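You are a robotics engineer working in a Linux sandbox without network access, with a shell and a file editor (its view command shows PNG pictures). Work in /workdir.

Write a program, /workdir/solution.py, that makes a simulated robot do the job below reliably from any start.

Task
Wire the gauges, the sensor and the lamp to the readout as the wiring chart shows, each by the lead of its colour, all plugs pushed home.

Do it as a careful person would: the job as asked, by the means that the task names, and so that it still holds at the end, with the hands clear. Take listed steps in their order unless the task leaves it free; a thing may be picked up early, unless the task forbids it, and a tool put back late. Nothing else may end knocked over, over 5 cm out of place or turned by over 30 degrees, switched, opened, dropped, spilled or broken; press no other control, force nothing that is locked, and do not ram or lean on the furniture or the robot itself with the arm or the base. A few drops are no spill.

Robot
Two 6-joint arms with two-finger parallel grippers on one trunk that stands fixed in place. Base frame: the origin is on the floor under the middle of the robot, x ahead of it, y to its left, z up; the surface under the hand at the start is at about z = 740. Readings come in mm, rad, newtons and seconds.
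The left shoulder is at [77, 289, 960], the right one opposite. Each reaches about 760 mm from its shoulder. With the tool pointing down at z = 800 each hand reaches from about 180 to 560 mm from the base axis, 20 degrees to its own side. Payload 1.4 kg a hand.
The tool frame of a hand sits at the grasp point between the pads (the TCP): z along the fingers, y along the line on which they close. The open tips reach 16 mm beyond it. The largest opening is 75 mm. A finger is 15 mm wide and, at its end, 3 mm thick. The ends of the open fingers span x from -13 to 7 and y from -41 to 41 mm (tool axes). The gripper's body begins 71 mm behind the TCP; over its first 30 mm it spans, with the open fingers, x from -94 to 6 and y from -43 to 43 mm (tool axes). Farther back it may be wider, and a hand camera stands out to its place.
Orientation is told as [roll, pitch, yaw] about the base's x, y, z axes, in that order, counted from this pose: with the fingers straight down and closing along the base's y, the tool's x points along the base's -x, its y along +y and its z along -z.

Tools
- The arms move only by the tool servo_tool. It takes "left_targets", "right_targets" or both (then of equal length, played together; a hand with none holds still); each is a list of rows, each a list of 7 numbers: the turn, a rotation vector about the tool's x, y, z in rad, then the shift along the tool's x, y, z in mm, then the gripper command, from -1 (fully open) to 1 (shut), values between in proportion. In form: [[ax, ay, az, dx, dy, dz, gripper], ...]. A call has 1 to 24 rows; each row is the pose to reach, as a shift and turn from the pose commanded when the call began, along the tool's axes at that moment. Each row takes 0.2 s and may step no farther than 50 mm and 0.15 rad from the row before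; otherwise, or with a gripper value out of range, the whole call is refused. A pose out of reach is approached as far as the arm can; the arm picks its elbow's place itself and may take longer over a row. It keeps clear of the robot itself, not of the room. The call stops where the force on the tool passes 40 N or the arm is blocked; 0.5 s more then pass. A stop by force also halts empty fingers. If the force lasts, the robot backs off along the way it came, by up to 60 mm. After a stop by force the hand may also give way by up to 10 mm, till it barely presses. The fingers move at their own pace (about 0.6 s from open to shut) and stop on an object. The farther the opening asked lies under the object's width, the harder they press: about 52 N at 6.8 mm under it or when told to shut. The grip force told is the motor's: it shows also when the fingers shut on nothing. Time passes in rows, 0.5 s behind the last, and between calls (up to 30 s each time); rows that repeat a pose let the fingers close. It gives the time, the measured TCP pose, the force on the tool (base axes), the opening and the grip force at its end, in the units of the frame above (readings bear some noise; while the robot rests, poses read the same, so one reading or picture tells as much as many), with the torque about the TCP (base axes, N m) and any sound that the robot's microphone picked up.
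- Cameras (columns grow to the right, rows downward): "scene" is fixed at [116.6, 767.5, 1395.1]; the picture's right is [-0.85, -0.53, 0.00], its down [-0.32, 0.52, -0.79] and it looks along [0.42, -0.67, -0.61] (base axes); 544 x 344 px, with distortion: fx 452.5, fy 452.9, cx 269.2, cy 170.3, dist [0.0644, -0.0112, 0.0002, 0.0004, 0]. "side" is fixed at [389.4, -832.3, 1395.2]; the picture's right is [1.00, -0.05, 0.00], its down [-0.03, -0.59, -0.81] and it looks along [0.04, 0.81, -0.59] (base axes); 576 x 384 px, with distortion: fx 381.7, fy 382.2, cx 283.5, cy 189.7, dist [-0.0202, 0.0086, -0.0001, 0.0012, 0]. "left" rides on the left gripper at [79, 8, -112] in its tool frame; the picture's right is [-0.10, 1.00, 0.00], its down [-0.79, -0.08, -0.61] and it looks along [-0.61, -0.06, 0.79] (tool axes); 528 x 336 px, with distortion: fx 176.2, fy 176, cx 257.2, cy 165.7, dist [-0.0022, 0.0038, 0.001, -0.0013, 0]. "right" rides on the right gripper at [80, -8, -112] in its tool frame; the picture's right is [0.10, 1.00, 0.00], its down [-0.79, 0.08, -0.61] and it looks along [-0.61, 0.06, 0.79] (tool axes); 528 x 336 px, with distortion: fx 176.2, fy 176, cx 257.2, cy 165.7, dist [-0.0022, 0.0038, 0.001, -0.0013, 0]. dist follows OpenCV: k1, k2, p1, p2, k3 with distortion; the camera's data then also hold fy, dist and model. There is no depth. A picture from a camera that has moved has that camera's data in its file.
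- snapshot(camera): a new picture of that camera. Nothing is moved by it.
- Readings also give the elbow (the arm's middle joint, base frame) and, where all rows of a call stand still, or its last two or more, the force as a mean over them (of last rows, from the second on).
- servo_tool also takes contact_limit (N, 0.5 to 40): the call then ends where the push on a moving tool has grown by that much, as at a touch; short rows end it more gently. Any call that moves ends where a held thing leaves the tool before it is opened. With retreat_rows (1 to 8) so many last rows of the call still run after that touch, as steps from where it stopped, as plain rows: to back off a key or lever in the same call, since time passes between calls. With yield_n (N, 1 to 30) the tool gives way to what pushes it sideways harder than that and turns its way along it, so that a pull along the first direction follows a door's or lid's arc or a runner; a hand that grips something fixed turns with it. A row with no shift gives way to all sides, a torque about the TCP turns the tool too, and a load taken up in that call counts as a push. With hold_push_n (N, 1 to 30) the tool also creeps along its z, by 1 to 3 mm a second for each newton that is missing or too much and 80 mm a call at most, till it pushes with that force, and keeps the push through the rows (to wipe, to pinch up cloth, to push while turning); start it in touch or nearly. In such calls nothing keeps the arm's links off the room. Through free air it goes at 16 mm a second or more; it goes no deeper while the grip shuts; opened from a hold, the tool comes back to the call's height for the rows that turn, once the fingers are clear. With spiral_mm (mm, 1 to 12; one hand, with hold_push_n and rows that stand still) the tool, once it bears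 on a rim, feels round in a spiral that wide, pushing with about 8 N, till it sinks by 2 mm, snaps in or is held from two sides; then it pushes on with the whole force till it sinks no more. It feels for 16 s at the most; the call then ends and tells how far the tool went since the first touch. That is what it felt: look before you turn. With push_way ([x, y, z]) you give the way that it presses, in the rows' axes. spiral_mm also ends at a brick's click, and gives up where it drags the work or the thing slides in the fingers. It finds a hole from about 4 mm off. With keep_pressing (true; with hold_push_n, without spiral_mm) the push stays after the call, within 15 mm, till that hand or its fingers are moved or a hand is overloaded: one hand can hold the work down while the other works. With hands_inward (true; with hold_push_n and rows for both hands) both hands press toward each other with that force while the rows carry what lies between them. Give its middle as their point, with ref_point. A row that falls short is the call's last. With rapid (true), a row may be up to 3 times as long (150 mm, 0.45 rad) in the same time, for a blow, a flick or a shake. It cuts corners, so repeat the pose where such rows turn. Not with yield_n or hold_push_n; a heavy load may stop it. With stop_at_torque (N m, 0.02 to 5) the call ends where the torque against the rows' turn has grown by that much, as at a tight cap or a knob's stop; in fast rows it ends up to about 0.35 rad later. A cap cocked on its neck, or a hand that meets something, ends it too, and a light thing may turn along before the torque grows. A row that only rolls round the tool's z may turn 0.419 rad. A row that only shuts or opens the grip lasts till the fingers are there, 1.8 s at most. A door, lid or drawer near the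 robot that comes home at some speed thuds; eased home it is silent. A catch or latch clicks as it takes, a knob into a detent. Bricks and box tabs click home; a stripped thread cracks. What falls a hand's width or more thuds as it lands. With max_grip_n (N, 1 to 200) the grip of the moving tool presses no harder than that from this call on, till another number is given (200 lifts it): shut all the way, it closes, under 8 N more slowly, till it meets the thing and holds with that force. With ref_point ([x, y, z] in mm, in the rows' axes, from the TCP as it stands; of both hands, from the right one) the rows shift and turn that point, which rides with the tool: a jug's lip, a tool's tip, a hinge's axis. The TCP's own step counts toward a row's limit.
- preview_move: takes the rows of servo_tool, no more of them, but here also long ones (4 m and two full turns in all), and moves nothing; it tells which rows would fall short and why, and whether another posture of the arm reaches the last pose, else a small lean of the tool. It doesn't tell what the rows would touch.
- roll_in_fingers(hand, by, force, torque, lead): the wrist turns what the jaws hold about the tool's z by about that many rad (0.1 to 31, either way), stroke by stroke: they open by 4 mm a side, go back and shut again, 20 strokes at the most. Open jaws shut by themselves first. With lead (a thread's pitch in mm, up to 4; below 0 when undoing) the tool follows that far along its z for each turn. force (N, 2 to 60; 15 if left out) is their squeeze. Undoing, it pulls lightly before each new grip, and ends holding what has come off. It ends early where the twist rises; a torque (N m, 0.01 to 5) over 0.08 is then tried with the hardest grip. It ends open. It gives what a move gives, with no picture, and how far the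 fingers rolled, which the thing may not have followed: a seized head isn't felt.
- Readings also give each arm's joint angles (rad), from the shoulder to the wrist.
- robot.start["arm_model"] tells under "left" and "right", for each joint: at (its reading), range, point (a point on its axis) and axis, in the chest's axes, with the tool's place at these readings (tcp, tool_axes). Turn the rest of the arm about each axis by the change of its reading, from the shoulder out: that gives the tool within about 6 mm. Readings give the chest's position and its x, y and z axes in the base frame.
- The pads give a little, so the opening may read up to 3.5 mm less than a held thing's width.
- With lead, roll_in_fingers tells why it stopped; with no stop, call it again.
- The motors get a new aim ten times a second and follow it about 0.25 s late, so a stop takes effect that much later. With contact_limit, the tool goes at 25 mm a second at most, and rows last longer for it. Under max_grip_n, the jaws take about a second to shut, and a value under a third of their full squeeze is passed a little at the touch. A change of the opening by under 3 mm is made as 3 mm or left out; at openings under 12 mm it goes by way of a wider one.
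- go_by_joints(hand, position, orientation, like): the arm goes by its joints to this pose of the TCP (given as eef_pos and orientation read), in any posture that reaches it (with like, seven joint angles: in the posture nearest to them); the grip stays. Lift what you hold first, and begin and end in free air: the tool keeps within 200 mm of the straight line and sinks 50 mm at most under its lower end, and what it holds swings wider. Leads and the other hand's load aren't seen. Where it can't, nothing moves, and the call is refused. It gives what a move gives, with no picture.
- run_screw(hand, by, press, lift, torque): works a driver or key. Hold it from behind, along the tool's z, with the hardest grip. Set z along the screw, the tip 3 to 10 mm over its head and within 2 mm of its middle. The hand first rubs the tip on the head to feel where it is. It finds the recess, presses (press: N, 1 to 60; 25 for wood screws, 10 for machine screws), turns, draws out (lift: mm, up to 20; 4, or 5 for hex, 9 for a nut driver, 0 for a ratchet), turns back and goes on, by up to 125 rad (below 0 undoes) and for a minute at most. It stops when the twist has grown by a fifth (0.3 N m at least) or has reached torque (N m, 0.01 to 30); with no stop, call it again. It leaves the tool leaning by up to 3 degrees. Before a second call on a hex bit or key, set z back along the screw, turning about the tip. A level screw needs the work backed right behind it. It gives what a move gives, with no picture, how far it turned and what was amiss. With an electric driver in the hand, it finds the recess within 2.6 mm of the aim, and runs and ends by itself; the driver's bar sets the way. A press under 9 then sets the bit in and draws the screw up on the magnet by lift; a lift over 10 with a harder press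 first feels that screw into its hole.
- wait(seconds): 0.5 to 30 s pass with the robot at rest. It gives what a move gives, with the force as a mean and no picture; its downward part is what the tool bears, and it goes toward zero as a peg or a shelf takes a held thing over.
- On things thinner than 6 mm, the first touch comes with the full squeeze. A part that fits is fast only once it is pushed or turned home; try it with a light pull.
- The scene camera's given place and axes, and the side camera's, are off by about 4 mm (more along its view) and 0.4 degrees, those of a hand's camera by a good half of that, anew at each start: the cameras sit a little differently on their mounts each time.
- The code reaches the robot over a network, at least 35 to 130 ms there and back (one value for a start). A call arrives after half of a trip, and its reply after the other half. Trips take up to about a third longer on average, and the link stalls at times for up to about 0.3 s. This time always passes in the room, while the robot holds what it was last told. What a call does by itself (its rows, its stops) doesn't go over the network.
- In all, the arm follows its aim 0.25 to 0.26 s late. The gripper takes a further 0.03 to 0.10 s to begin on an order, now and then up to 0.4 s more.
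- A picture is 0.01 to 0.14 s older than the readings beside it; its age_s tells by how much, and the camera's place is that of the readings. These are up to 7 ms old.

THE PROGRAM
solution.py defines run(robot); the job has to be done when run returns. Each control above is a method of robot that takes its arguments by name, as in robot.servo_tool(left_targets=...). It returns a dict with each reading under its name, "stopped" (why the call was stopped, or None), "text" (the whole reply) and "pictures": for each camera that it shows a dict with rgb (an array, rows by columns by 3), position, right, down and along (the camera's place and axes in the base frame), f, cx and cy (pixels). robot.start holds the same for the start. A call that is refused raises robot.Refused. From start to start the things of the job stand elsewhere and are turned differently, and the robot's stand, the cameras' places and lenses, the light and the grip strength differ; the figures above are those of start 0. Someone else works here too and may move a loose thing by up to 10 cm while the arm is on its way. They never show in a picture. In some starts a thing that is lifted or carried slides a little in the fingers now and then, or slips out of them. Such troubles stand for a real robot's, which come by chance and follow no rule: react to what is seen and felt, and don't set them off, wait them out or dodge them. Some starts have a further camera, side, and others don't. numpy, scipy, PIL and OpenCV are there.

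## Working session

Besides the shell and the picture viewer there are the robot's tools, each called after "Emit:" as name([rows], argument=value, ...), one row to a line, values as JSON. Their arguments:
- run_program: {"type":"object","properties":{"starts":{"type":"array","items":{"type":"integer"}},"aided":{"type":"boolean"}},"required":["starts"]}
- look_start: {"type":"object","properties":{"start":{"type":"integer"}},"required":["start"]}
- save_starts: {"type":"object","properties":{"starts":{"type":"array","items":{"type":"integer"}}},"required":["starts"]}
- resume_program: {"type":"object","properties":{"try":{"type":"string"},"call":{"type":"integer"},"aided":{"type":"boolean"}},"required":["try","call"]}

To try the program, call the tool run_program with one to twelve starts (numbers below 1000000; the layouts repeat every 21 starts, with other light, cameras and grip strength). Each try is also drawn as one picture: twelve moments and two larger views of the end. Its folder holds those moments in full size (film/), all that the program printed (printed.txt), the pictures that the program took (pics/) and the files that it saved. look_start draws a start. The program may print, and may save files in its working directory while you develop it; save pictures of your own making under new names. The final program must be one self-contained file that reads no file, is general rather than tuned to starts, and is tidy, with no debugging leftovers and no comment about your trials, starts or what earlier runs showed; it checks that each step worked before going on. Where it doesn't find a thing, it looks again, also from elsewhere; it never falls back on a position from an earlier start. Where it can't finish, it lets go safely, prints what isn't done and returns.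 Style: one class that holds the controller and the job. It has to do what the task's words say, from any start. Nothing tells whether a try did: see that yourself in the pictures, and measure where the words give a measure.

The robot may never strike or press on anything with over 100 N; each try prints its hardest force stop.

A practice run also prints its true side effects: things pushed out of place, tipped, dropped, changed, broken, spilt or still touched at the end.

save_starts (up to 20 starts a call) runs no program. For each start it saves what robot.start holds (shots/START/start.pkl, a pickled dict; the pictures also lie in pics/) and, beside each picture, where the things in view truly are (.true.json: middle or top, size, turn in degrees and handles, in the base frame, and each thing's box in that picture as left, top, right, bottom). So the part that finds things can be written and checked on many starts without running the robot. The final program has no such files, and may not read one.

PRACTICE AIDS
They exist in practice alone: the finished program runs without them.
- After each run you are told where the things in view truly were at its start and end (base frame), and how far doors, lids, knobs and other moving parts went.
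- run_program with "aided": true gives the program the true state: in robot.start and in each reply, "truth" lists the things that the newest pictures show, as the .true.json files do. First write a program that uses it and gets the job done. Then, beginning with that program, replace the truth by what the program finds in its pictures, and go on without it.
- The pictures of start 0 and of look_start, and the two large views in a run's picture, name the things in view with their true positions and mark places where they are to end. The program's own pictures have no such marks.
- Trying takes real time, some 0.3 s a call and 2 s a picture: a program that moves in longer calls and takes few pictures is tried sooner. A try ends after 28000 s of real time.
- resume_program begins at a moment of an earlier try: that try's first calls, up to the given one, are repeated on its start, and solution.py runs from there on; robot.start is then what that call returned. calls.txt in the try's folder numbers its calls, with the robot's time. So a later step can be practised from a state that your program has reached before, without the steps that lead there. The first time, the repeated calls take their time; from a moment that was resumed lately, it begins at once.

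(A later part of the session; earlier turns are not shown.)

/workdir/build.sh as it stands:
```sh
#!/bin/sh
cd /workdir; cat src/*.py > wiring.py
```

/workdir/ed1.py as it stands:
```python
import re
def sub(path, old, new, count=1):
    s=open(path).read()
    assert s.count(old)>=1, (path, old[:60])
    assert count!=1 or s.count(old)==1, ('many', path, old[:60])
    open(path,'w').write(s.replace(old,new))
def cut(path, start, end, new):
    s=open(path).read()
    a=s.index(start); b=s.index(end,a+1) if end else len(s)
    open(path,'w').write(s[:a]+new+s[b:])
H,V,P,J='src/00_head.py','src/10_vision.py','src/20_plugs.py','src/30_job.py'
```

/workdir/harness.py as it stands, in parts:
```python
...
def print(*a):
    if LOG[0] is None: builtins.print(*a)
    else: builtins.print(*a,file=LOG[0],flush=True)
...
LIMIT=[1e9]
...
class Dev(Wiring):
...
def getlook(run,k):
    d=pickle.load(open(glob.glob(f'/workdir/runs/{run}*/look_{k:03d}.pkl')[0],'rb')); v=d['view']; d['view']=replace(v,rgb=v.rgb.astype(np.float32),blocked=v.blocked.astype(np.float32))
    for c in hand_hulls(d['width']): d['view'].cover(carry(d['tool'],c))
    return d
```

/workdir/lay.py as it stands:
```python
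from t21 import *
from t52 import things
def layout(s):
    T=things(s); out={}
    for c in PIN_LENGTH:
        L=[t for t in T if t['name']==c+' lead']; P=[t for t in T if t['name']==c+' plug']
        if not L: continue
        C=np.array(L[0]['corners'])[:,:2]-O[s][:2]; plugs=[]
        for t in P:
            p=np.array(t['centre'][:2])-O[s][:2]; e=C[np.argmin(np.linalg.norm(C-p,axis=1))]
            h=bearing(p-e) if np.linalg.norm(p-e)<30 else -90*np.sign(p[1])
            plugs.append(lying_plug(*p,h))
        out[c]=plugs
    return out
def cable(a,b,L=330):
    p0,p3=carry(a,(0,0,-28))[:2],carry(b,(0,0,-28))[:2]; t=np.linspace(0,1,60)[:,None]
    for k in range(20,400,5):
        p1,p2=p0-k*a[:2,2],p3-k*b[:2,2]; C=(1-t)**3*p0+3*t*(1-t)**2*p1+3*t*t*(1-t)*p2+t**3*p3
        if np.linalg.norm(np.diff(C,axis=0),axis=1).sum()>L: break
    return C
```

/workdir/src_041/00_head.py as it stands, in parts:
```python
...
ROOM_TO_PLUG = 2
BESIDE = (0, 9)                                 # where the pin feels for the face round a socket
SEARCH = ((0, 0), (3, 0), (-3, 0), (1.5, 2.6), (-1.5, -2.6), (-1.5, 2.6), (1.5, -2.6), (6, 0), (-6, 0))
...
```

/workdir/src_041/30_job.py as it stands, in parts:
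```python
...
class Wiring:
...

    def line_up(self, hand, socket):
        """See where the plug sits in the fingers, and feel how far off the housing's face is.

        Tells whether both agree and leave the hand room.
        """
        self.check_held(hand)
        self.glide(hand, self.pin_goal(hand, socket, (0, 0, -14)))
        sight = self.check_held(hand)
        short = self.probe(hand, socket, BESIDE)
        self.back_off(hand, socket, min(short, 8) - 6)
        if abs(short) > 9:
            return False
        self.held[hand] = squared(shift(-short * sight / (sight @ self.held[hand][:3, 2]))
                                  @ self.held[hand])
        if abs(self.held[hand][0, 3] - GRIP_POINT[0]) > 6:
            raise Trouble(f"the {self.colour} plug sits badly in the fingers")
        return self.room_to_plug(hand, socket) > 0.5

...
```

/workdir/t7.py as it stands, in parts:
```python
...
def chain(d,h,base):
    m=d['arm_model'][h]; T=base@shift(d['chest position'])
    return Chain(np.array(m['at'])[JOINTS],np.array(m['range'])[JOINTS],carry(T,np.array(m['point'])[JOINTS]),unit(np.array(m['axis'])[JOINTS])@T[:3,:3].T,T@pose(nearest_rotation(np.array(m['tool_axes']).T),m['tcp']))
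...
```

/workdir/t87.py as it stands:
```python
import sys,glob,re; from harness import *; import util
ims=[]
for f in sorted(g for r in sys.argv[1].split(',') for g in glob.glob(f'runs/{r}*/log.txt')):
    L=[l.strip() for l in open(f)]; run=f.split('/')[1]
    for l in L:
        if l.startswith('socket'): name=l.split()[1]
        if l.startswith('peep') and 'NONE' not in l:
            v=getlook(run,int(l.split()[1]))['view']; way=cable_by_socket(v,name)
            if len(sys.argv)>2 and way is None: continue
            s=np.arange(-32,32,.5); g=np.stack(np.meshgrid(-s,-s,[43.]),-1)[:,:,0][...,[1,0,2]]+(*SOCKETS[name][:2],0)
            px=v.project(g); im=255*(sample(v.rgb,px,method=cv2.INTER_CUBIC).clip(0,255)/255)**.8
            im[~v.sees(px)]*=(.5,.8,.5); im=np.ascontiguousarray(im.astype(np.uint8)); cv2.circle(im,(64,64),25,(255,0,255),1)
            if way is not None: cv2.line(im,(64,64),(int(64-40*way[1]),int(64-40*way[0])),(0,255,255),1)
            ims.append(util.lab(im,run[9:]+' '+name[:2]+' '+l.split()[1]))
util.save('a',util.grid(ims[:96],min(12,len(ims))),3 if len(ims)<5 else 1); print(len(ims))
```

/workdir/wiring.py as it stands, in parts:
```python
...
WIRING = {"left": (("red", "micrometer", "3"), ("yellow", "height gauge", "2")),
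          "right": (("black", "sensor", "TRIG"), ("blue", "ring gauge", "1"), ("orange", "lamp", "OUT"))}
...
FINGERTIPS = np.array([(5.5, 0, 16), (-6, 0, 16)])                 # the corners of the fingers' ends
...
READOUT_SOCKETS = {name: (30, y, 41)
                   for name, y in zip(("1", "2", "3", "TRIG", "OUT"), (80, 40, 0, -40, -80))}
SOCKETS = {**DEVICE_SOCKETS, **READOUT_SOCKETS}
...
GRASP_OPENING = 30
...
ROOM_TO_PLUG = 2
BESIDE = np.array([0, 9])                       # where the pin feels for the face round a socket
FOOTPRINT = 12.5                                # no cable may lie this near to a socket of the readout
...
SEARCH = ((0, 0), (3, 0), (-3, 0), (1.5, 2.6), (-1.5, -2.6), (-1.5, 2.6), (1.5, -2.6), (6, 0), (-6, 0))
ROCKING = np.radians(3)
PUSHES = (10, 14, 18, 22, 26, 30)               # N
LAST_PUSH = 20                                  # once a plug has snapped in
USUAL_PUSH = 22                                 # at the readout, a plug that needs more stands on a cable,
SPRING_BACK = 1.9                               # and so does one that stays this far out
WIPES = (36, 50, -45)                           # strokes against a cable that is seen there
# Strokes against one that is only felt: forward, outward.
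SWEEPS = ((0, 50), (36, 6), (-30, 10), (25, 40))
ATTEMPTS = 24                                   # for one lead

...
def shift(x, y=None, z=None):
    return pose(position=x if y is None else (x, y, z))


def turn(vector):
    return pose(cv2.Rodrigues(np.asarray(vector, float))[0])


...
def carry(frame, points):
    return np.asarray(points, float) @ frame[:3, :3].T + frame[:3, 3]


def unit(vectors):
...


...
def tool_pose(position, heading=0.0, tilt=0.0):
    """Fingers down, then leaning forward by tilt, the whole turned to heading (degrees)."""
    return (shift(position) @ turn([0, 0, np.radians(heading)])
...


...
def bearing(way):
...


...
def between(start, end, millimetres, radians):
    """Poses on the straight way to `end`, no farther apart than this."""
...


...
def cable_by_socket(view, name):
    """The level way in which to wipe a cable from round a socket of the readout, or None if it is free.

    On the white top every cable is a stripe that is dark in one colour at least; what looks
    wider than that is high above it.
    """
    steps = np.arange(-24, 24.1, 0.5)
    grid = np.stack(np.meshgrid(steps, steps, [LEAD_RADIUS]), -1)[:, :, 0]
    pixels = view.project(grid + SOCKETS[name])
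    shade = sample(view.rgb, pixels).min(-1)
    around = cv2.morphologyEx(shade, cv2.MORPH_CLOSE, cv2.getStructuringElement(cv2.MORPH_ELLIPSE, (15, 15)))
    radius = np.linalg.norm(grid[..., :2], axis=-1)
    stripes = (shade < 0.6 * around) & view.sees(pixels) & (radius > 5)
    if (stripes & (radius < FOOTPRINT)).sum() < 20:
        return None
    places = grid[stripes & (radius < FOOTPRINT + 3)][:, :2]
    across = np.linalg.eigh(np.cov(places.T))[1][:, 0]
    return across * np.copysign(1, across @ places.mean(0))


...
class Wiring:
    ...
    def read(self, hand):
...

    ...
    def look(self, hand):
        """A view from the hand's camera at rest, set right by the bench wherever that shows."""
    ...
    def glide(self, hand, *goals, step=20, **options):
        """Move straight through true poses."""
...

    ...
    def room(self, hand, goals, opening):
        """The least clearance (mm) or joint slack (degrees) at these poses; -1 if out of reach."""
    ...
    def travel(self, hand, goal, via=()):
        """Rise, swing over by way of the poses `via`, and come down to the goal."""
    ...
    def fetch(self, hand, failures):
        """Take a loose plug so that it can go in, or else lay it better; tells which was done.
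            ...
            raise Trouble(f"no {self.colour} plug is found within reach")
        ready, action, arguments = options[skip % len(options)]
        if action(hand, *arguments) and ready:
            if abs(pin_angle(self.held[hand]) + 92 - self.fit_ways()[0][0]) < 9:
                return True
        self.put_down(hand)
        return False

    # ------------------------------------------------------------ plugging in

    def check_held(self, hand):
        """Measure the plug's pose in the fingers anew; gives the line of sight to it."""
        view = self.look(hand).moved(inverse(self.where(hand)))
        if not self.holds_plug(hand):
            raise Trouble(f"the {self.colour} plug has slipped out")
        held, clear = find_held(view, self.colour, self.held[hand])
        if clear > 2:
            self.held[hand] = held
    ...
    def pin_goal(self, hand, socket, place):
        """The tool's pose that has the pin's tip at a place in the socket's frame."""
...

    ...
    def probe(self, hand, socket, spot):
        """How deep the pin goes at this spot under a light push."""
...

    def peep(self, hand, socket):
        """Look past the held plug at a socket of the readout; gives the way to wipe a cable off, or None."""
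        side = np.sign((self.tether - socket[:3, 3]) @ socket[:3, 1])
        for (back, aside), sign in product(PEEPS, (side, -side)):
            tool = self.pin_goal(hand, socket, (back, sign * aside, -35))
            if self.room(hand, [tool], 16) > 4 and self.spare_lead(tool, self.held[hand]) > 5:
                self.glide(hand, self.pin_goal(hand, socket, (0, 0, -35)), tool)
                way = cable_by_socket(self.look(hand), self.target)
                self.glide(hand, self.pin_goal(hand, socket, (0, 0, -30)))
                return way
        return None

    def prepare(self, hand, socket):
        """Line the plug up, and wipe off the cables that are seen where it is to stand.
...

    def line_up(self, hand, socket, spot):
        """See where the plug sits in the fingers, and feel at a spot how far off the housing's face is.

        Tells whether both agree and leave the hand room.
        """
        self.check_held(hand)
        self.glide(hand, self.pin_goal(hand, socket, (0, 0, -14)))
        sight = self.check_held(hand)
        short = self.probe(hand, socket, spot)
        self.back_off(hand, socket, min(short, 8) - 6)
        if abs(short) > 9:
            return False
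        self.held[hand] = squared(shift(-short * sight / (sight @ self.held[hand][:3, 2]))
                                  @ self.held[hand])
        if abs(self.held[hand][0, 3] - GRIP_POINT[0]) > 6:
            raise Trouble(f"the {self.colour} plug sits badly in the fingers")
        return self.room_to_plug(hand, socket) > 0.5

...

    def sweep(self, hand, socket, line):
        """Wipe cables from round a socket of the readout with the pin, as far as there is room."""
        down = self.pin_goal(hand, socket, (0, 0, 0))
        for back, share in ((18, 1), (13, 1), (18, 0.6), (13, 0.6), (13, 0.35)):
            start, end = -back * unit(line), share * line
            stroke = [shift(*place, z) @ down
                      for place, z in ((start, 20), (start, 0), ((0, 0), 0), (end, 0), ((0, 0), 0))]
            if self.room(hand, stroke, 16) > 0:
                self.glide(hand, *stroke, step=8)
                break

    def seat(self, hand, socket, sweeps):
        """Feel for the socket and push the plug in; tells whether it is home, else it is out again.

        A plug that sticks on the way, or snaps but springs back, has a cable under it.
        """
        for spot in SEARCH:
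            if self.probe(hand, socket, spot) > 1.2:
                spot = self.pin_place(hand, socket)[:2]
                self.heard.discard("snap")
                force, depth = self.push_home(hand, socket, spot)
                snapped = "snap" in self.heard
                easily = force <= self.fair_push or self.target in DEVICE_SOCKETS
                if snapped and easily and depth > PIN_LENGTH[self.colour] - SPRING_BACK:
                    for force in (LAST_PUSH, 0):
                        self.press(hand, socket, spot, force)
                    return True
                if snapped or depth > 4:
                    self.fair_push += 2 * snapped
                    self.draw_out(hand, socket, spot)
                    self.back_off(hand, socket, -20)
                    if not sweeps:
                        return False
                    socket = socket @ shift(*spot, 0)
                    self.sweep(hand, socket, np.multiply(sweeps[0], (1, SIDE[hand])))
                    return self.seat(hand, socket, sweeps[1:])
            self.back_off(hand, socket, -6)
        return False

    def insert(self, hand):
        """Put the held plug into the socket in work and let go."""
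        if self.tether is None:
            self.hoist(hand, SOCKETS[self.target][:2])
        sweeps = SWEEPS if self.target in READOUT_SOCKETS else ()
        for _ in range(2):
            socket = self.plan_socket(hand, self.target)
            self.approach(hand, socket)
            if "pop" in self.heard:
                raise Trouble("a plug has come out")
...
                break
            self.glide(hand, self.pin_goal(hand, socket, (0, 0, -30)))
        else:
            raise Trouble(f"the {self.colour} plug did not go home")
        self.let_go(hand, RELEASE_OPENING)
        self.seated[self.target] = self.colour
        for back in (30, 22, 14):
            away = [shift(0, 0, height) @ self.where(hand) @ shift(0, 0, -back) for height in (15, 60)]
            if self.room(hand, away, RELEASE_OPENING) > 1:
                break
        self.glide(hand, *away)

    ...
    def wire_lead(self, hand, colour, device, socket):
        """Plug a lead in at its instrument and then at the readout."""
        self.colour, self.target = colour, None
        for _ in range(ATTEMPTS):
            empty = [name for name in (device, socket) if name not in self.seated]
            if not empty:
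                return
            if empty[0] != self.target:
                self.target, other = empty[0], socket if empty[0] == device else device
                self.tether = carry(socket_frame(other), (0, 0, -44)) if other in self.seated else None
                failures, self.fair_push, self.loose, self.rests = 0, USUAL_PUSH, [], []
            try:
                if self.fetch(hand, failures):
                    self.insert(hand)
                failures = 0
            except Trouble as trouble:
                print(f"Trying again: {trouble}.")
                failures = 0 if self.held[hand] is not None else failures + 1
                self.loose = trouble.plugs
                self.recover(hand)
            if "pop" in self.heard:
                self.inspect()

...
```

View /workdir/v/a.png

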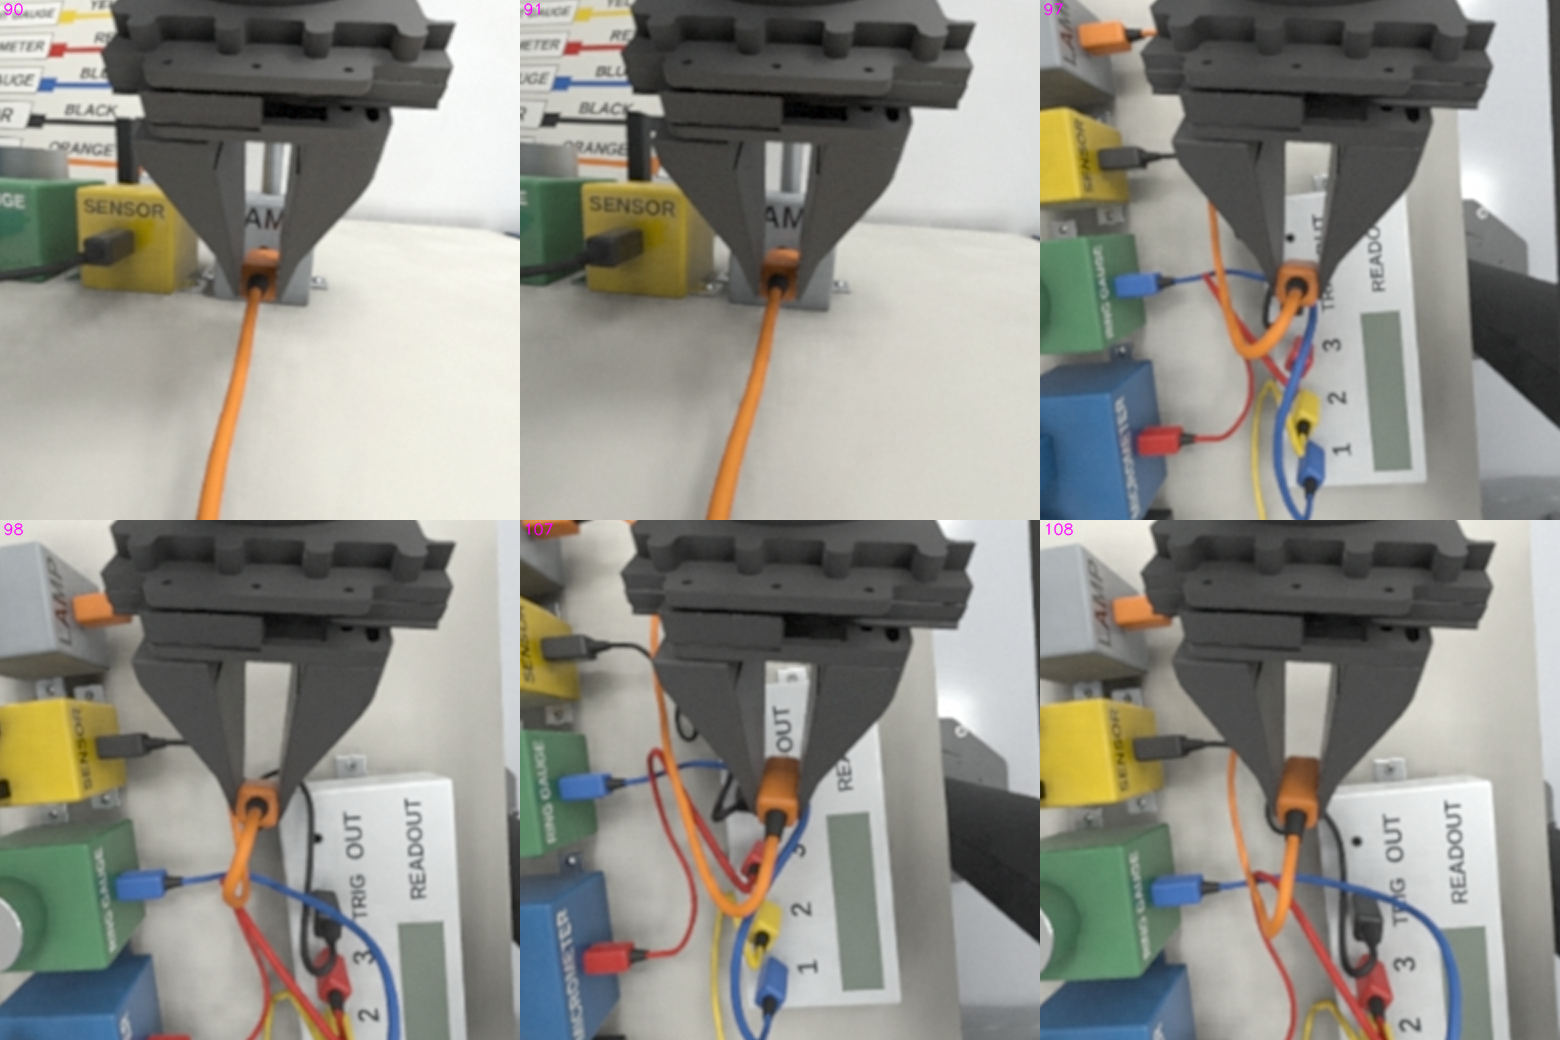

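```bash
cd /workdir; awk '/look 106/{f=1} f' runs/047_start145/log.txt | grep -E "socket|PICK|held|lined|peep|SWEEP|DONE|Trying|SOUND|REST|check" | grep -v MARK | cut -c1-120 | head -40; echo; awk '/DONE lamp/{f=1} f' runs/047_start133/log.txt | grep -E "socket|PICK|held|lined|peep|SWEEP|DONE|Trying|SOUND|REST|check" | grep -v MARK | cut -c1-120 | head -60; grep -E "MARK (lamp_done|fetch)" runs/047_start145/log.txt | tail -4;  grep -E "MARK (lamp_done)" runs/047_start133/log.txt
```

```text
  check 106 clear 10.9 w 14.9 [-1.8 12.7] a-42 T-e [ 0.3 -0.7  1.7] tilt 1/0
  lined True [-1.7 12.6] a-42 T-e [ 0.6 -0.2  2.1] tilt 1/1
  SWEEP (array([-44.9,   2.6]),)
  SWEEP (array([  0, -50]),)
  SWEEP (array([36, -6]),)
  SWEEP (array([-30, -10]),)
  SWEEP (array([ 25, -40]),)
  socket OUT heading -100 lean 0
  peep 108 [0.99, 0.13]
  check 109 clear 6.8 w 14.9 [-1.5 12.7] a-42 T-e [-4.1 -1.   1.9] tilt 35/0
  check 110 clear 10.7 w 14.9 [-1.4 12.8] a-58 T-e [-3.6 -0.7  3. ] tilt 35/17
  lined True [-1.4 12.9] a-58 T-e [-3.5  0.3  2.9] tilt 18/1
  SWEEP (array([35.7,  4.6]),)
  peep 111 None
  check 112 clear 12.7 w 14.9 [-5.4 10.3] a-77 T-e [-0.2 -0.9  0.4] tilt 18/19
  check 113 clear 11.7 w 14.9 [-5.1 10.5] a-78 T-e [ 0.2 -0.2  0.2] tilt 0/1
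  lined False [-7.8 14.5] a-78 T-e [-4.1 -0.5 -2.9] tilt 1/0
Trying again: the orange plug did not go home.
  REST [  70. -420.] h-53
  PICK [  62. -400.] h-36 (47, 0) t 1245.9
  held 119 True w 14.9 [-5. 16.] a-39 T-e [ 0.6  0.1 -2.2] tilt 56/59
  socket OUT heading -100 lean 0
  peep 121 None
  check 122 clear 8.4 w 14.9 [-1.8 18.1] a-58 T-e [-6.1 -1.2 -0.5] tilt 3/19
  check 123 clear 7.8 w 14.9 [-1.1 18.5] a-61 T-e [-6.6 -0.4 -0.2] tilt 22/3
  lined True [ 1.5 14.2] a-61 T-e [-4.5 -0.5  4.5] tilt 25/0
  socket OUT heading -90 lean 0
  peep 125 None
  check 126 clear 8.5 w 14.9 [ 1.6 14.3] a-61 T-e [-4.8 -0.9  4.7] tilt 25/0
  check 127 clear 8.5 w 14.9 [ 1.6 14.3] a-60 T-e [-4.7 -0.9  4. ] tilt 25/1
  lined True [ 1.5 14.6] a-60 T-e [-4.  -1.1  3.6] tilt 24/1
Trying again: the orange plug did not go home.
  REST [ 120. -420.] h-49
  PICK [  79. -357.] h6 (47, 0) t 1442.9
  held 133 True w 15.2 [-4.6 16.4] a-41 T-e [ 3.7  0.2 -2.6] tilt 53/64
  socket OUT heading -100 lean 0
  peep 135 None
  check 136 clear 9.4 w 14.9 [-4.6 16.4] a-40 T-e [ 2.2 -0.6 -1.8] tilt 12/1
  check 137 clear 8.6 w 14.9 [-4.8 16.3] a-39 T-e [ 2.1 -0.7 -1.4] tilt 11/1
  lined True [-2.4 12.6] a-39 T-e [ 3.2 -0.6  2.4] tilt 10/0

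DONE lamp t 887.1
  PICK [  88. -368.] h-36 (47, 0) t 891.5
  held 94 True w 15.0 [-3.2 17.4] a-43 T-e [ 0.4 -0.9 -1.7] tilt 90/90
  socket OUT heading -90 lean 0
  peep 96 [0.77, 0.63]
  check 97 clear 12.0 w 15.0 [-3.2 17.4] a-44 T-e [ 0.1 -0.3 -1.6] tilt 1/0
  check 98 clear 11.4 w 15.0 [-3.4 17.3] a-44 T-e [ 0.4 -0.7 -2.2] tilt 1/0
  lined True [-1.3 14.1] a-44 T-e [-1.5  0.6  2.7] tilt 1/1
  SWEEP (array([27.9, 22.8]),)
  peep 99 [0.74, 0.67]
  check 100 clear 11.1 w 15.2 [-3.9 12.4] a-64 T-e [ 1.  -0.6  1.3] tilt 20/20
  check 101 clear 12.3 w 15.2 [-3.9 12.4] a-64 T-e [0.6 0.1 1.9] tilt 0/0
  lined True [-3.9 12.4] a-64 T-e [ 1.1 -0.4  2.2] tilt 1/0
  SWEEP (array([37.2, 33.4]),)
  peep 102 [0.11, 0.99]
  check 103 clear 12.7 w 15.0 [-6. 11.] a-74 T-e [ 2.7 -0.1  1.3] tilt 1/10
  check 104 clear 12.5 w 15.0 [-5.8 11.1] a-72 T-e [ 2.  -0.1  1.6] tilt 9/2
  lined False [-5.5 10.6] a-72 T-e [1.  0.8 2.1] tilt 7/0
Trying again: there is no room for the right hand at socket OUT.
  REST [  70. -420.] h-51
  PICK [  61. -387.] h-39 (47, 0) t 1003.0
  held 110 True w 15.2 [-6.4 15.6] a-39 T-e [ 3.1 -0.5 -2.7] tilt 53/60
  socket OUT heading -90 lean 0
  peep 112 [0.67, 0.75]
  check 113 clear 7.8 w 15.2 [-2.  18.7] a-59 T-e [-4.4 -0.1 -0.6] tilt 7/20
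  check 114 clear 8.6 w 15.0 [-3.9 17.4] a-74 T-e [-4.1 -0.4 -1.3] tilt 26/15
  lined False [-3.5 16.9] a-74 T-e [-2.8 -0.2 -0.7] tilt 41/0
Trying again: there is no room for the right hand at socket OUT.
  REST [ 120. -420.] h-49
  PICK [  68. -335.] h6 (47, 0) t 1076.2
Trying again: the fingers missed the orange plug.
  PICK [  65. -331.] h6 (47, 0) t 1108.6
  held 127 True w 15.0 [-2.8 18.1] a-48 T-e [ -6.8  -1.4 -11.4] tilt 45/89
  socket OUT heading -90 lean 0
  peep 129 [0.68, 0.73]
  check 130 clear 7.3 w 15.0 [-3.2 17.8] a-44 T-e [-6.4 -0.6 -9.8] tilt 46/4
  check 131 clear 7.8 w 15.0 [-3.7 17.5] a-41 T-e [ -5.3  -0.2 -11.1] tilt 43/4
  lined False [-3.7 17.5] a-41 T-e [ -4.9  -0.2 -10. ] tilt 39/0
  socket OUT heading -90 lean 0
  peep 133 [0.68, 0.74]
  check 134 clear 7.9 w 15.0 [-3.7 17.5] a-42 T-e [ -5.   -0.2 -10. ] tilt 40/0
  check 135 clear 7.4 w 15.0 [-3.9 17.4] a-42 T-e [ -5.1  -1.1 -10.6] tilt 40/0
  lined False [-3.9 17.4] a-42 T-e [ -6.    0.3 -10.8] tilt 40/0
Trying again: the orange plug did not go home.
  REST [  70. -370.] h-44
  PICK [  51. -331.] h9 (47, 0) t 1207.8
Trying again: the fingers missed the orange plug.
  PICK [  39. -333.] h9 (47, 0) t 1239.7
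  held 148 True w 15.2 [-4.5 21. ] a-45 T-e [-11.1  -0.1 -30.2] tilt 46/88
  socket OUT heading -90 lean 0
  peep 150 [0.68, 0.73]
  check 151 clear 8.9 w 15.0 [-5.2 20.6] a-54 T-e [-14.5  -0.6 -26.9] tilt 46/8
  check 152 clear 9.2 w 15.0 [-5.4 20.5] a-53 T-e [-14.    0.1 -27.3] tilt 54/0
  lined False [-5.4 20.5] a-53 T-e [-15.1   0.5 -27.7] tilt 53/0
  socket OUT heading -90 lean 0
  peep 154 [0.69, 0.72]
  check 155 clear 7.4 w 15.0 [-5.5 20.4] a-53 T-e [-14.6   0.  -27. ] tilt 54/0
  check 156 clear 8.7 w 15.0 [-5.5 20.4] a-55 T-e [-15.5  -0.6 -26.8] tilt 54/1
  lined False [-5.5 20.4] a-55 T-e [-15.   -0.8 -27.3] tilt 55/0
Trying again: the orange plug did not go home.
MARK lamp_done call 630 t 823.5 look 91
MARK fetch630 call 630 t 823.5 look 91
MARK fetch916 call 916 t 1241.8 look 114
MARK fetch1113 call 1113 t 1437.8 look 128
MARK lamp_done call 647 t 887.1 look 89
```

```bash
cd /workdir; cp -r src src_047; cat > e42.py <<'E'
from ed1 import *
sub(H,'BESIDE = np.array([0, 9])                       #','BESIDE = (0, 9)                                 #')
sub(H,'''FOOTPRINT = 12.5                                # no cable may lie this near to a socket of the readout
PEEPS = ((-33, 33), (-12, 44), (-45, 0))        # where the pin stands back and aside to show that
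''','')
cut(H,'WIPES = (36','ATTEMPTS','''FOOTPRINT = 12.5                                # no cable may lie this near to a socket of the readout
WIPES = (55, 80, -60, -90)                      # the fingers' strokes against one that is seen there
# The pin's strokes against one that is felt, in two rounds: forward, outward.
SWEEPS = (((0, 50), (36, 6)), ((-30, 10), (25, 40)))
''')
sub(P,'(radius > 5)','(radius > 5.5)')
cut(J,'    def peep(','    def line_up(','')
sub(J,'''    def line_up(self, hand, socket, spot):
        """See where the plug sits in the fingers, and feel at a spot how far off the housing's face is.
''','''    def line_up(self, hand, socket):
        """See where the plug sits in the fingers, and feel how far off the housing's face is.
''')
sub(J,'short = self.probe(hand, socket, spot)','short = self.probe(hand, socket, BESIDE)')
sub(J,'if self.prepare(hand, socket) and self.seat(hand, socket, sweeps):','if self.seat(hand, socket, sweeps if self.target in READOUT_SOCKETS else ()):')
sub(J,'''        sweeps = SWEEPS if self.target in READOUT_SOCKETS else ()
        for _ in range(2):
''','''        for sweeps in SWEEPS:
''')
sub(J,'''        A plug that sticks on the way, or snaps but springs back, has a cable under it.
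        """
''','''        A plug that sticks on the way, or snaps but springs back, has a cable under it.
        """
        if not self.line_up(hand, socket):
            return False
''')
cut(J,'    def sweep(','    def seat(','''    def sweep(self, hand, socket, line):
        """Wipe cables from round a socket of the readout with the pin, passing beside the hole."""
        way = unit(line)
        for (back, share), aside in product(((18, 1), (13, 1), (18, 0.6), (13, 0.6), (13, 0.35)), (7, -7)):
            down = shift(-aside * way[1], aside * way[0], 0) @ self.pin_goal(hand, socket, (0, 0, 0))
            start, end = -back * way, share * line
            stroke = [shift(*place, z) @ down for place, z in ((start, 20), (start, 0), (end, 0), (end, 20))]
            if self.room(hand, stroke, 16) > 0:
                self.glide(hand, *stroke, self.pin_goal(hand, socket, (0, 0, -25)), step=8)
                break

''')
sub(J,'''    # ------------------------------------------------------------ plugging in
''','''    # ------------------------------------------------------------ clearing a socket of the readout

    def view_socket(self, hand, aside):
        """Look down on the socket in work, from this far aside; gives the way to wipe a cable off it."""
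        place = SOCKETS[self.target][:2] + aside
        outward = unit(place - self.chain[hand].points[0, :2])
        for ahead, tilt, height in ((50, 0, 180), (30, 15, 180), (10, 25, 180), (50, 0, 220)):
            goal = tool_pose((*(place + ahead * outward), height), bearing(outward), tilt)
            if self.room(hand, [goal], GRASP_OPENING) > 5:
                self.opening[hand] = GRASP_OPENING
                self.travel(hand, goal)
                return cable_by_socket(self.look(hand), self.target)
        return None

    def wipe(self, hand, line):
        """Draw the shut fingers over the socket in work along a line, or as near to it as there is room."""
        socket = np.array(SOCKETS[self.target], float)
        outward = bearing(socket[:2] - self.chain[hand].points[0, :2])
        for swerve, share, tilt, swing in product((0, 25, -25, 50, -50), (1, 0.7), (20, 5), (0, 40, -40)):
            way = carry(turn([0, 0, np.radians(swerve)]), (*line, 0))
            tool = tool_pose((0, 0, 0), outward + swing, tilt)
            tips = carry(tool, FINGERTIPS)
            start, end = (shift(socket + offset - (*tips.mean(0)[:2], tips[:, 2].min())) @ tool
                          for offset in (-WIPE_START * unit(way), share * way))
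            if self.room(hand, [shift(0, 0, 6) @ goal for goal in [start, *between(start, end, 10, 1)]], 0) > 1:
                self.opening[hand] = 0
                self.travel(hand, shift(0, 0, 35) @ start)
                self.look(hand)
                self.glide(hand, shift(0, 0, -4) @ start, shift(0, 0, -4) @ end, shift(0, 0, 35) @ end, step=8)
                return

    def clear_socket(self, hand):
        """Wipe off the cables that lie where the next plug is to stand.

        One that is high above it is out of the way in a view from aside; one that keeps coming
        back is wiped across the socket.
        """
        for stroke in WIPES:
            way = self.view_socket(hand, np.zeros(2))
            if way is None or self.view_socket(hand, -70 * way) is None:
                return
            self.wipe(hand, stroke * way)

    # ------------------------------------------------------------ plugging in
''')
sub(H,'''WIPES = (55, 80, -60, -90)                      # the fingers' strokes against one that is seen there
''','''WIPES = (55, 80, -60, -90)                      # the fingers' strokes against one that is seen there,
WIPE_START = 17                                 # which begin this far before the socket
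''')
sub(J,'''                failures, self.fair_push, self.loose, self.rests = 0, USUAL_PUSH, [], []
            try:
                if self.fetch(hand, failures):
                    self.insert(hand)
''','''                failures, self.fair_push, self.loose, self.rests = 0, USUAL_PUSH, [], []
            try:
                if not cleared and self.target in READOUT_SOCKETS:
                    cleared = True
                    self.clear_socket(hand)
                if self.fetch(hand, failures):
                    cleared = False
                    self.insert(hand)
''')
sub(J,'''        self.colour, self.target = colour, None
        for _ in range(ATTEMPTS):''','''        self.colour, self.target, cleared = colour, None, False
        for _ in range(ATTEMPTS):''')
E
python e42.py && sh build.sh && python - <<'E'
s=open('/workdir/harness.py').read()
a=s.index('    def peep('); b=s.index('    def line_up(')
s=s[:a]+"""    def view_socket(s,hand,aside):
        k=s.k; r=super().view_socket(hand,aside); print('  peep',s.k if s.k>k else 'NONE',s.target,r if r is None else r.round(2).tolist()); return r
    def wipe(s,hand,line):
        n=s.robot.n; super().wipe(hand,line); print('  WIPE',line.round(),'calls',s.robot.n-n)
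"""+s[b:]
open('/workdir/harness.py','w').write(s)
s=open('/workdir/t87.py').read()
s=s.replace("v=getlook(run,int(l.split()[1]))['view'];","name=l.split()[2]; v=getlook(run,int(l.split()[1]))['view'];")
open('/workdir/t87.py','w').write(s)
E
awk 'length>110' wiring.py; grep -n "def seat" -B14 -A62 src/30_job.py; cat > stub_st.py <<'E'
import sys; sys.path.insert(0,'/workdir')
from harness import *
def run(robot):
    job=Dev(robot,STATE); LIMIT[0]=job.reading['t']+600
    with suppress(Enough):
        job.wire_lead(HAND,*WIRING[HAND][LEAD])
E
(cat stub_st.py; echo "STATE=('047_start145','lamp_done'); HAND='right'; LEAD=2") > solution.py; sed -n 626,633p runs/047_start145/calls.txt
```

```text
            if self.room(hand, [shift(0, 0, 6) @ goal for goal in [start, *between(start, end, 10, 1)]], 0) > 1:
                self.glide(hand, shift(0, 0, -4) @ start, shift(0, 0, -4) @ end, shift(0, 0, 35) @ end, step=8)
800-            force = force / 2 + 2 if depth < before - 3 else min(force + 4, PUSHES[-1])
801-        self.heard.clear()
802-
803-    def sweep(self, hand, socket, line):
804-        """Wipe cables from round a socket of the readout with the pin, passing beside the hole."""
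805-        way = unit(line)
806-        for (back, share), aside in product(((18, 1), (13, 1), (18, 0.6), (13, 0.6), (13, 0.35)), (7, -7)):
807-            down = shift(-aside * way[1], aside * way[0], 0) @ self.pin_goal(hand, socket, (0, 0, 0))
808-            start, end = -back * way, share * line
809-            stroke = [shift(*place, z) @ down for place, z in ((start, 20), (start, 0), (end, 0), (end, 20))]
810-            if self.room(hand, stroke, 16) > 0:
811-                self.glide(hand, *stroke, self.pin_goal(hand, socket, (0, 0, -25)), step=8)
812-                break
813-
814:    def seat(self, hand, socket, sweeps):
815-        """Feel for the socket and push the plug in; tells whether it is home, else it is out again.
816-
817-        A plug that sticks on the way, or snaps but springs back, has a cable under it.
818-        """
819-        if not self.line_up(hand, socket):
820-            return False
821-        for spot in SEARCH:
822-            if self.probe(hand, socket, spot) > 1.2:
823-                spot = self.pin_place(hand, socket)[:2]
824-                self.heard.discard("snap")
825-                force, depth = self.push_home(hand, socket, spot)
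826-                snapped = "snap" in self.heard
827-                easily = force <= self.fair_push or self.target in DEVICE_SOCKETS
828-                if snapped and easily and depth > PIN_LENGTH[self.colour] - SPRING_BACK:
829-                    for force in (LAST_PUSH, 0):
830-                        self.press(hand, socket, spot, force)
831-                    return True
832-                if snapped or depth > 4:
833-                    self.fair_push += 2 * snapped
834-                    self.draw_out(hand, socket, spot)
835-                    self.back_off(hand, socket, -20)
836-                    if not sweeps:
837-                        return False
838-                    socket = socket @ shift(*spot, 0)
839-                    self.sweep(hand, socket, np.multiply(sweeps[0], (1, SIDE[hand])))
840-                    return self.seat(hand, socket, sweeps[1:])
841-            self.back_off(hand, socket, -6)
842-        return False
843-
844-    def insert(self, hand):
845-        """Put the held plug into the socket in work and let go."""
846-        if self.tether is None:
847-            self.hoist(hand, SOCKETS[self.target][:2])
848-        for sweeps in SWEEPS:
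849-            socket = self.plan_socket(hand, self.target)
850-            self.approach(hand, socket)
851-            if "pop" in self.heard:
852-                raise Trouble("a plug has come out")
853-            if self.seat(hand, socket, sweeps if self.target in READOUT_SOCKETS else ()):
854-                break
855-            self.glide(hand, self.pin_goal(hand, socket, (0, 0, -30)))
856-        else:
857-            raise Trouble(f"the {self.colour} plug did not go home")
858-        self.let_go(hand, RELEASE_OPENING)
859-        self.seated[self.target] = self.colour
860-        for back in (30, 22, 14):
861-            away = [shift(0, 0, height) @ self.where(hand) @ shift(0, 0, -back) for height in (15, 60)]
862-            if self.room(hand, away, RELEASE_OPENING) > 1:
863-                break
864-        self.glide(hand, *away)
865-
866-    # ------------------------------------------------------------ the job
867-
868-    def inspect(self):
869-        """Look whether the plugs that were put in are still there, and strike off those that are not."""
870-        shares = {name: [] for name in self.seated}
871-        for hand in HANDS:
872-            self.park(hand)
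873-        for hand in HANDS:
874-            with suppress(Trouble):
875-                for _ in self.tour(hand, CHECKPOINTS):
876-                    view = self.look(hand)
626 817.6 s servo_tool
627 818.9 s servo_tool
628 820.5 s servo_tool
629 821.7 s servo_tool
630 823.5 s servo_tool
631 826.5 s servo_tool
632 827.6 s wait
633 827.6 s snapshot
```

```bash
cd /workdir; cat > e43.py <<'E'
from ed1 import *
cut(J,'            start, end = (shift(socket + offset','    def clear_socket(','''            tool = shift(socket - (*tips.mean(0)[:2], tips[:, 2].min())) @ tool
            start, end = shift(-WIPE_START * unit(way)) @ tool, shift(share * way) @ tool
            if self.room(hand, shift(0, 0, 6) @ [start, *between(start, end, 10, 1)], 0) > 1:
                self.opening[hand] = 0
                self.travel(hand, shift(0, 0, 35) @ start)
                self.look(hand)
                self.glide(hand, *shift(0, 0, -4) @ [start, end], shift(0, 0, 35) @ end, step=8)
                return

''')
E
python e43.py; sh build.sh; cat mock.py | head -70
```

```text
"""Kinematic dry run of the planning, no physics or pictures."""
import sys,time
from lay import *
import wiring
class Mock(Wiring):
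    def __init__(s,n,seed):
        st=pickle.load(open(f'shots/{n}/start.pkl','rb')); s.dice=np.random.default_rng(seed); s.n=n
        s.to_bench=shift(-O[n][0],-O[n][1],-740)
        chest=s.to_bench@pose(np.transpose(st["chest axes"]),st["chest position"])
        s.chain={h:Chain.of(st['arm_model'][h],chest) for h in HANDS}
        s.q={h:np.array(st[f'{h}_joint angles'])[JOINTS] for h in HANDS}
        s.z={h:s.dice.standard_normal(18)*(seed>0)*np.r_[np.ones(12),np.ones(6)*.3] for h in HANDS}
        s.aim={h:s.read(h) for h in HANDS}; s.opening=dict.fromkeys(HANDS,75.); s.held=dict.fromkeys(HANDS); s.seated={}
        s.maps={c:np.zeros(MAP_SHAPE,np.float32) for c in PIN_LENGTH}; s.charted=np.ones(MAP_SHAPE,bool)
        s.tether=None; s.loose=[]; s.rests=[]; s.heard=set(); s.L=layout(n); s.log=[]; s.rows=0; s.w=15.5; s.robot=s; s.low=99
        for c,P in s.L.items():
            if len(P)==1: P.append(P[0]@shift(0,-75,0))
            s.draw(c)
    def draw(s,c):
        s.maps[c][:]=0
        if len(s.L[c])==2: cv2.polylines(s.maps[c],[map_places(cable(*s.L[c])).round().astype(np.int32)],False,1.,2)
        for p in s.L[c]: cv2.line(s.maps[c],*map_places(carry(p,[(0,0,12),(0,0,-12)])).astype(int).tolist(),1.,6)
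    def wait(s,**k): return None
    def find_bench(s): return True
    def angles(s,h): return s.q[h]
    def read(s,h): return s.chain[h].links(s.q[h])[0]
    def width(s,h): return s.w
    def error(s,h,q): return s.error_causes(h,q)@s.z[h],None
    def look(s,h): pass
    def servo(s,h,poses,pressing=False,**k):
        for p in poses:
            q=s.chain[h].solve(p,s.q[h]); s.rows+=1
            if q is None: s.log.append('UNREACH'); s.aim[h]=s.read(h); return False
            if np.abs(q-s.q[h]).max()>.5: s.log.append('JUMP%.1f'%np.abs(q-s.q[h]).max())
            s.q[h]=q; c=s.clearance(h,q,s.opening[h] or 16)
            if c<-2: s.log.append('HIT%.0f@%s'%(c,inspect.stack(0)[2].function+str(inspect.stack(0)[2].lineno)))
        s.aim[h]=s.read(h); return True
    def survey(s,hand,first):
        for x,y,z,hh,t in np.roll(VIEWPOINTS,-first,0):
            goal=tool_pose((x,SIDE[hand]*y,z),SIDE[hand]*hh,t)
            if s.room(hand,[goal],30)<5: s.log.append(f'noview{x},{y}'); continue
            s.opening[hand]=30; s.travel(hand,goal); s.loose=list(s.L[s.colour]); s.draw(s.colour); yield
    def pick(s,hand,plug,way):
        s.log.append('pick%d/%d'%way); s.opening[hand]=opening_for(way); tool=s.grasp_pose(plug,*way)
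        s.travel(hand,shift(0,0,HOVER)@tool); s.glide(hand,tool); s.opening[hand]=0; s.w=15.5; s.lift(hand,inverse(tool)@plug)
        if s.dice.random()<FORCE and not s.rests: s.log.append('(bad)'); return False
        return True
    def note(s,r): pass
    def inspect(s):
        for hand in HANDS: s.log.append('check%d'%len(list(s.tour(hand,CHECKPOINTS)))); s.park(hand)
    def pinch(s,hand,spot,length,way):
        s.log.append('PINCH%d/%d,d%.0f'%(*way,length)); s.opening[hand]=opening_for(way); tool=s.grasp_pose(spot,*way)
        s.travel(hand,shift(0,0,HOVER)@tool); s.glide(hand,tool); s.opening[hand]=0; s.w=4
        ahead=lying_plug(*tool[:2,3],heading_of(tool)-180*(abs(way[1])>90)); s.rests.append(spot@shift(0,0,min(length,130))); s.B=max(s.L[s.colour],key=lambda p:apart(p,spot)); s.lift(hand,inverse(tool)@ahead@shift(0,0,min(length,130))); return False
    def hoist(s,hand,place):
        super().hoist(hand,place); t=s.where(hand); b=t[:2,3]-80*(t@s.held[hand])[:2,2]; sd=SIDE[hand]
        b=b+(-10,-sd*60)+s.dice.normal(0,20,2); s.B=lying_plug(*b,sd*s.dice.uniform(20,88))
        if VERB: s.log.append('B'+lie(s.B))
    def put_down(s,hand):
        super().put_down(hand); p=s.rests[-1]; s.log.append('rest(%d,%d,h%d)'%(*p[:2,3],heading_of(p))); s.L[s.colour]=[p]+([s.B] if s.tether is None else [])
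    def line_up(s,hand,socket):
        s.glide(hand,s.pin_goal(hand,socket,(0,0,-14))); return True
    def seat(s,hand,socket,*a):
        s.glide(hand,s.pin_goal(hand,socket,(0,0,PIN_LENGTH[s.colour]))); s.L[s.colour]=[s.B] if s.tether is None else []; s.draw(s.colour); s.log.append(f'[{s.target[:4]}'+(' %.0f]'%heading_of(socket) if s.target in READOUT_SOCKETS else ']')); return True
VERB=False; FORCE=float(sys.argv[3]) if len(sys.argv)>3 else 0
if __name__=='__main__':
  for n in eval(sys.argv[1]):
    for seed in eval(sys.argv[2]):
        m=Mock(n,seed); wiring.print=lambda t: m.log.append('<'+t.replace('Trying again: ','')+'>'); t0=time.time(); m.wire()
        out=[]
```

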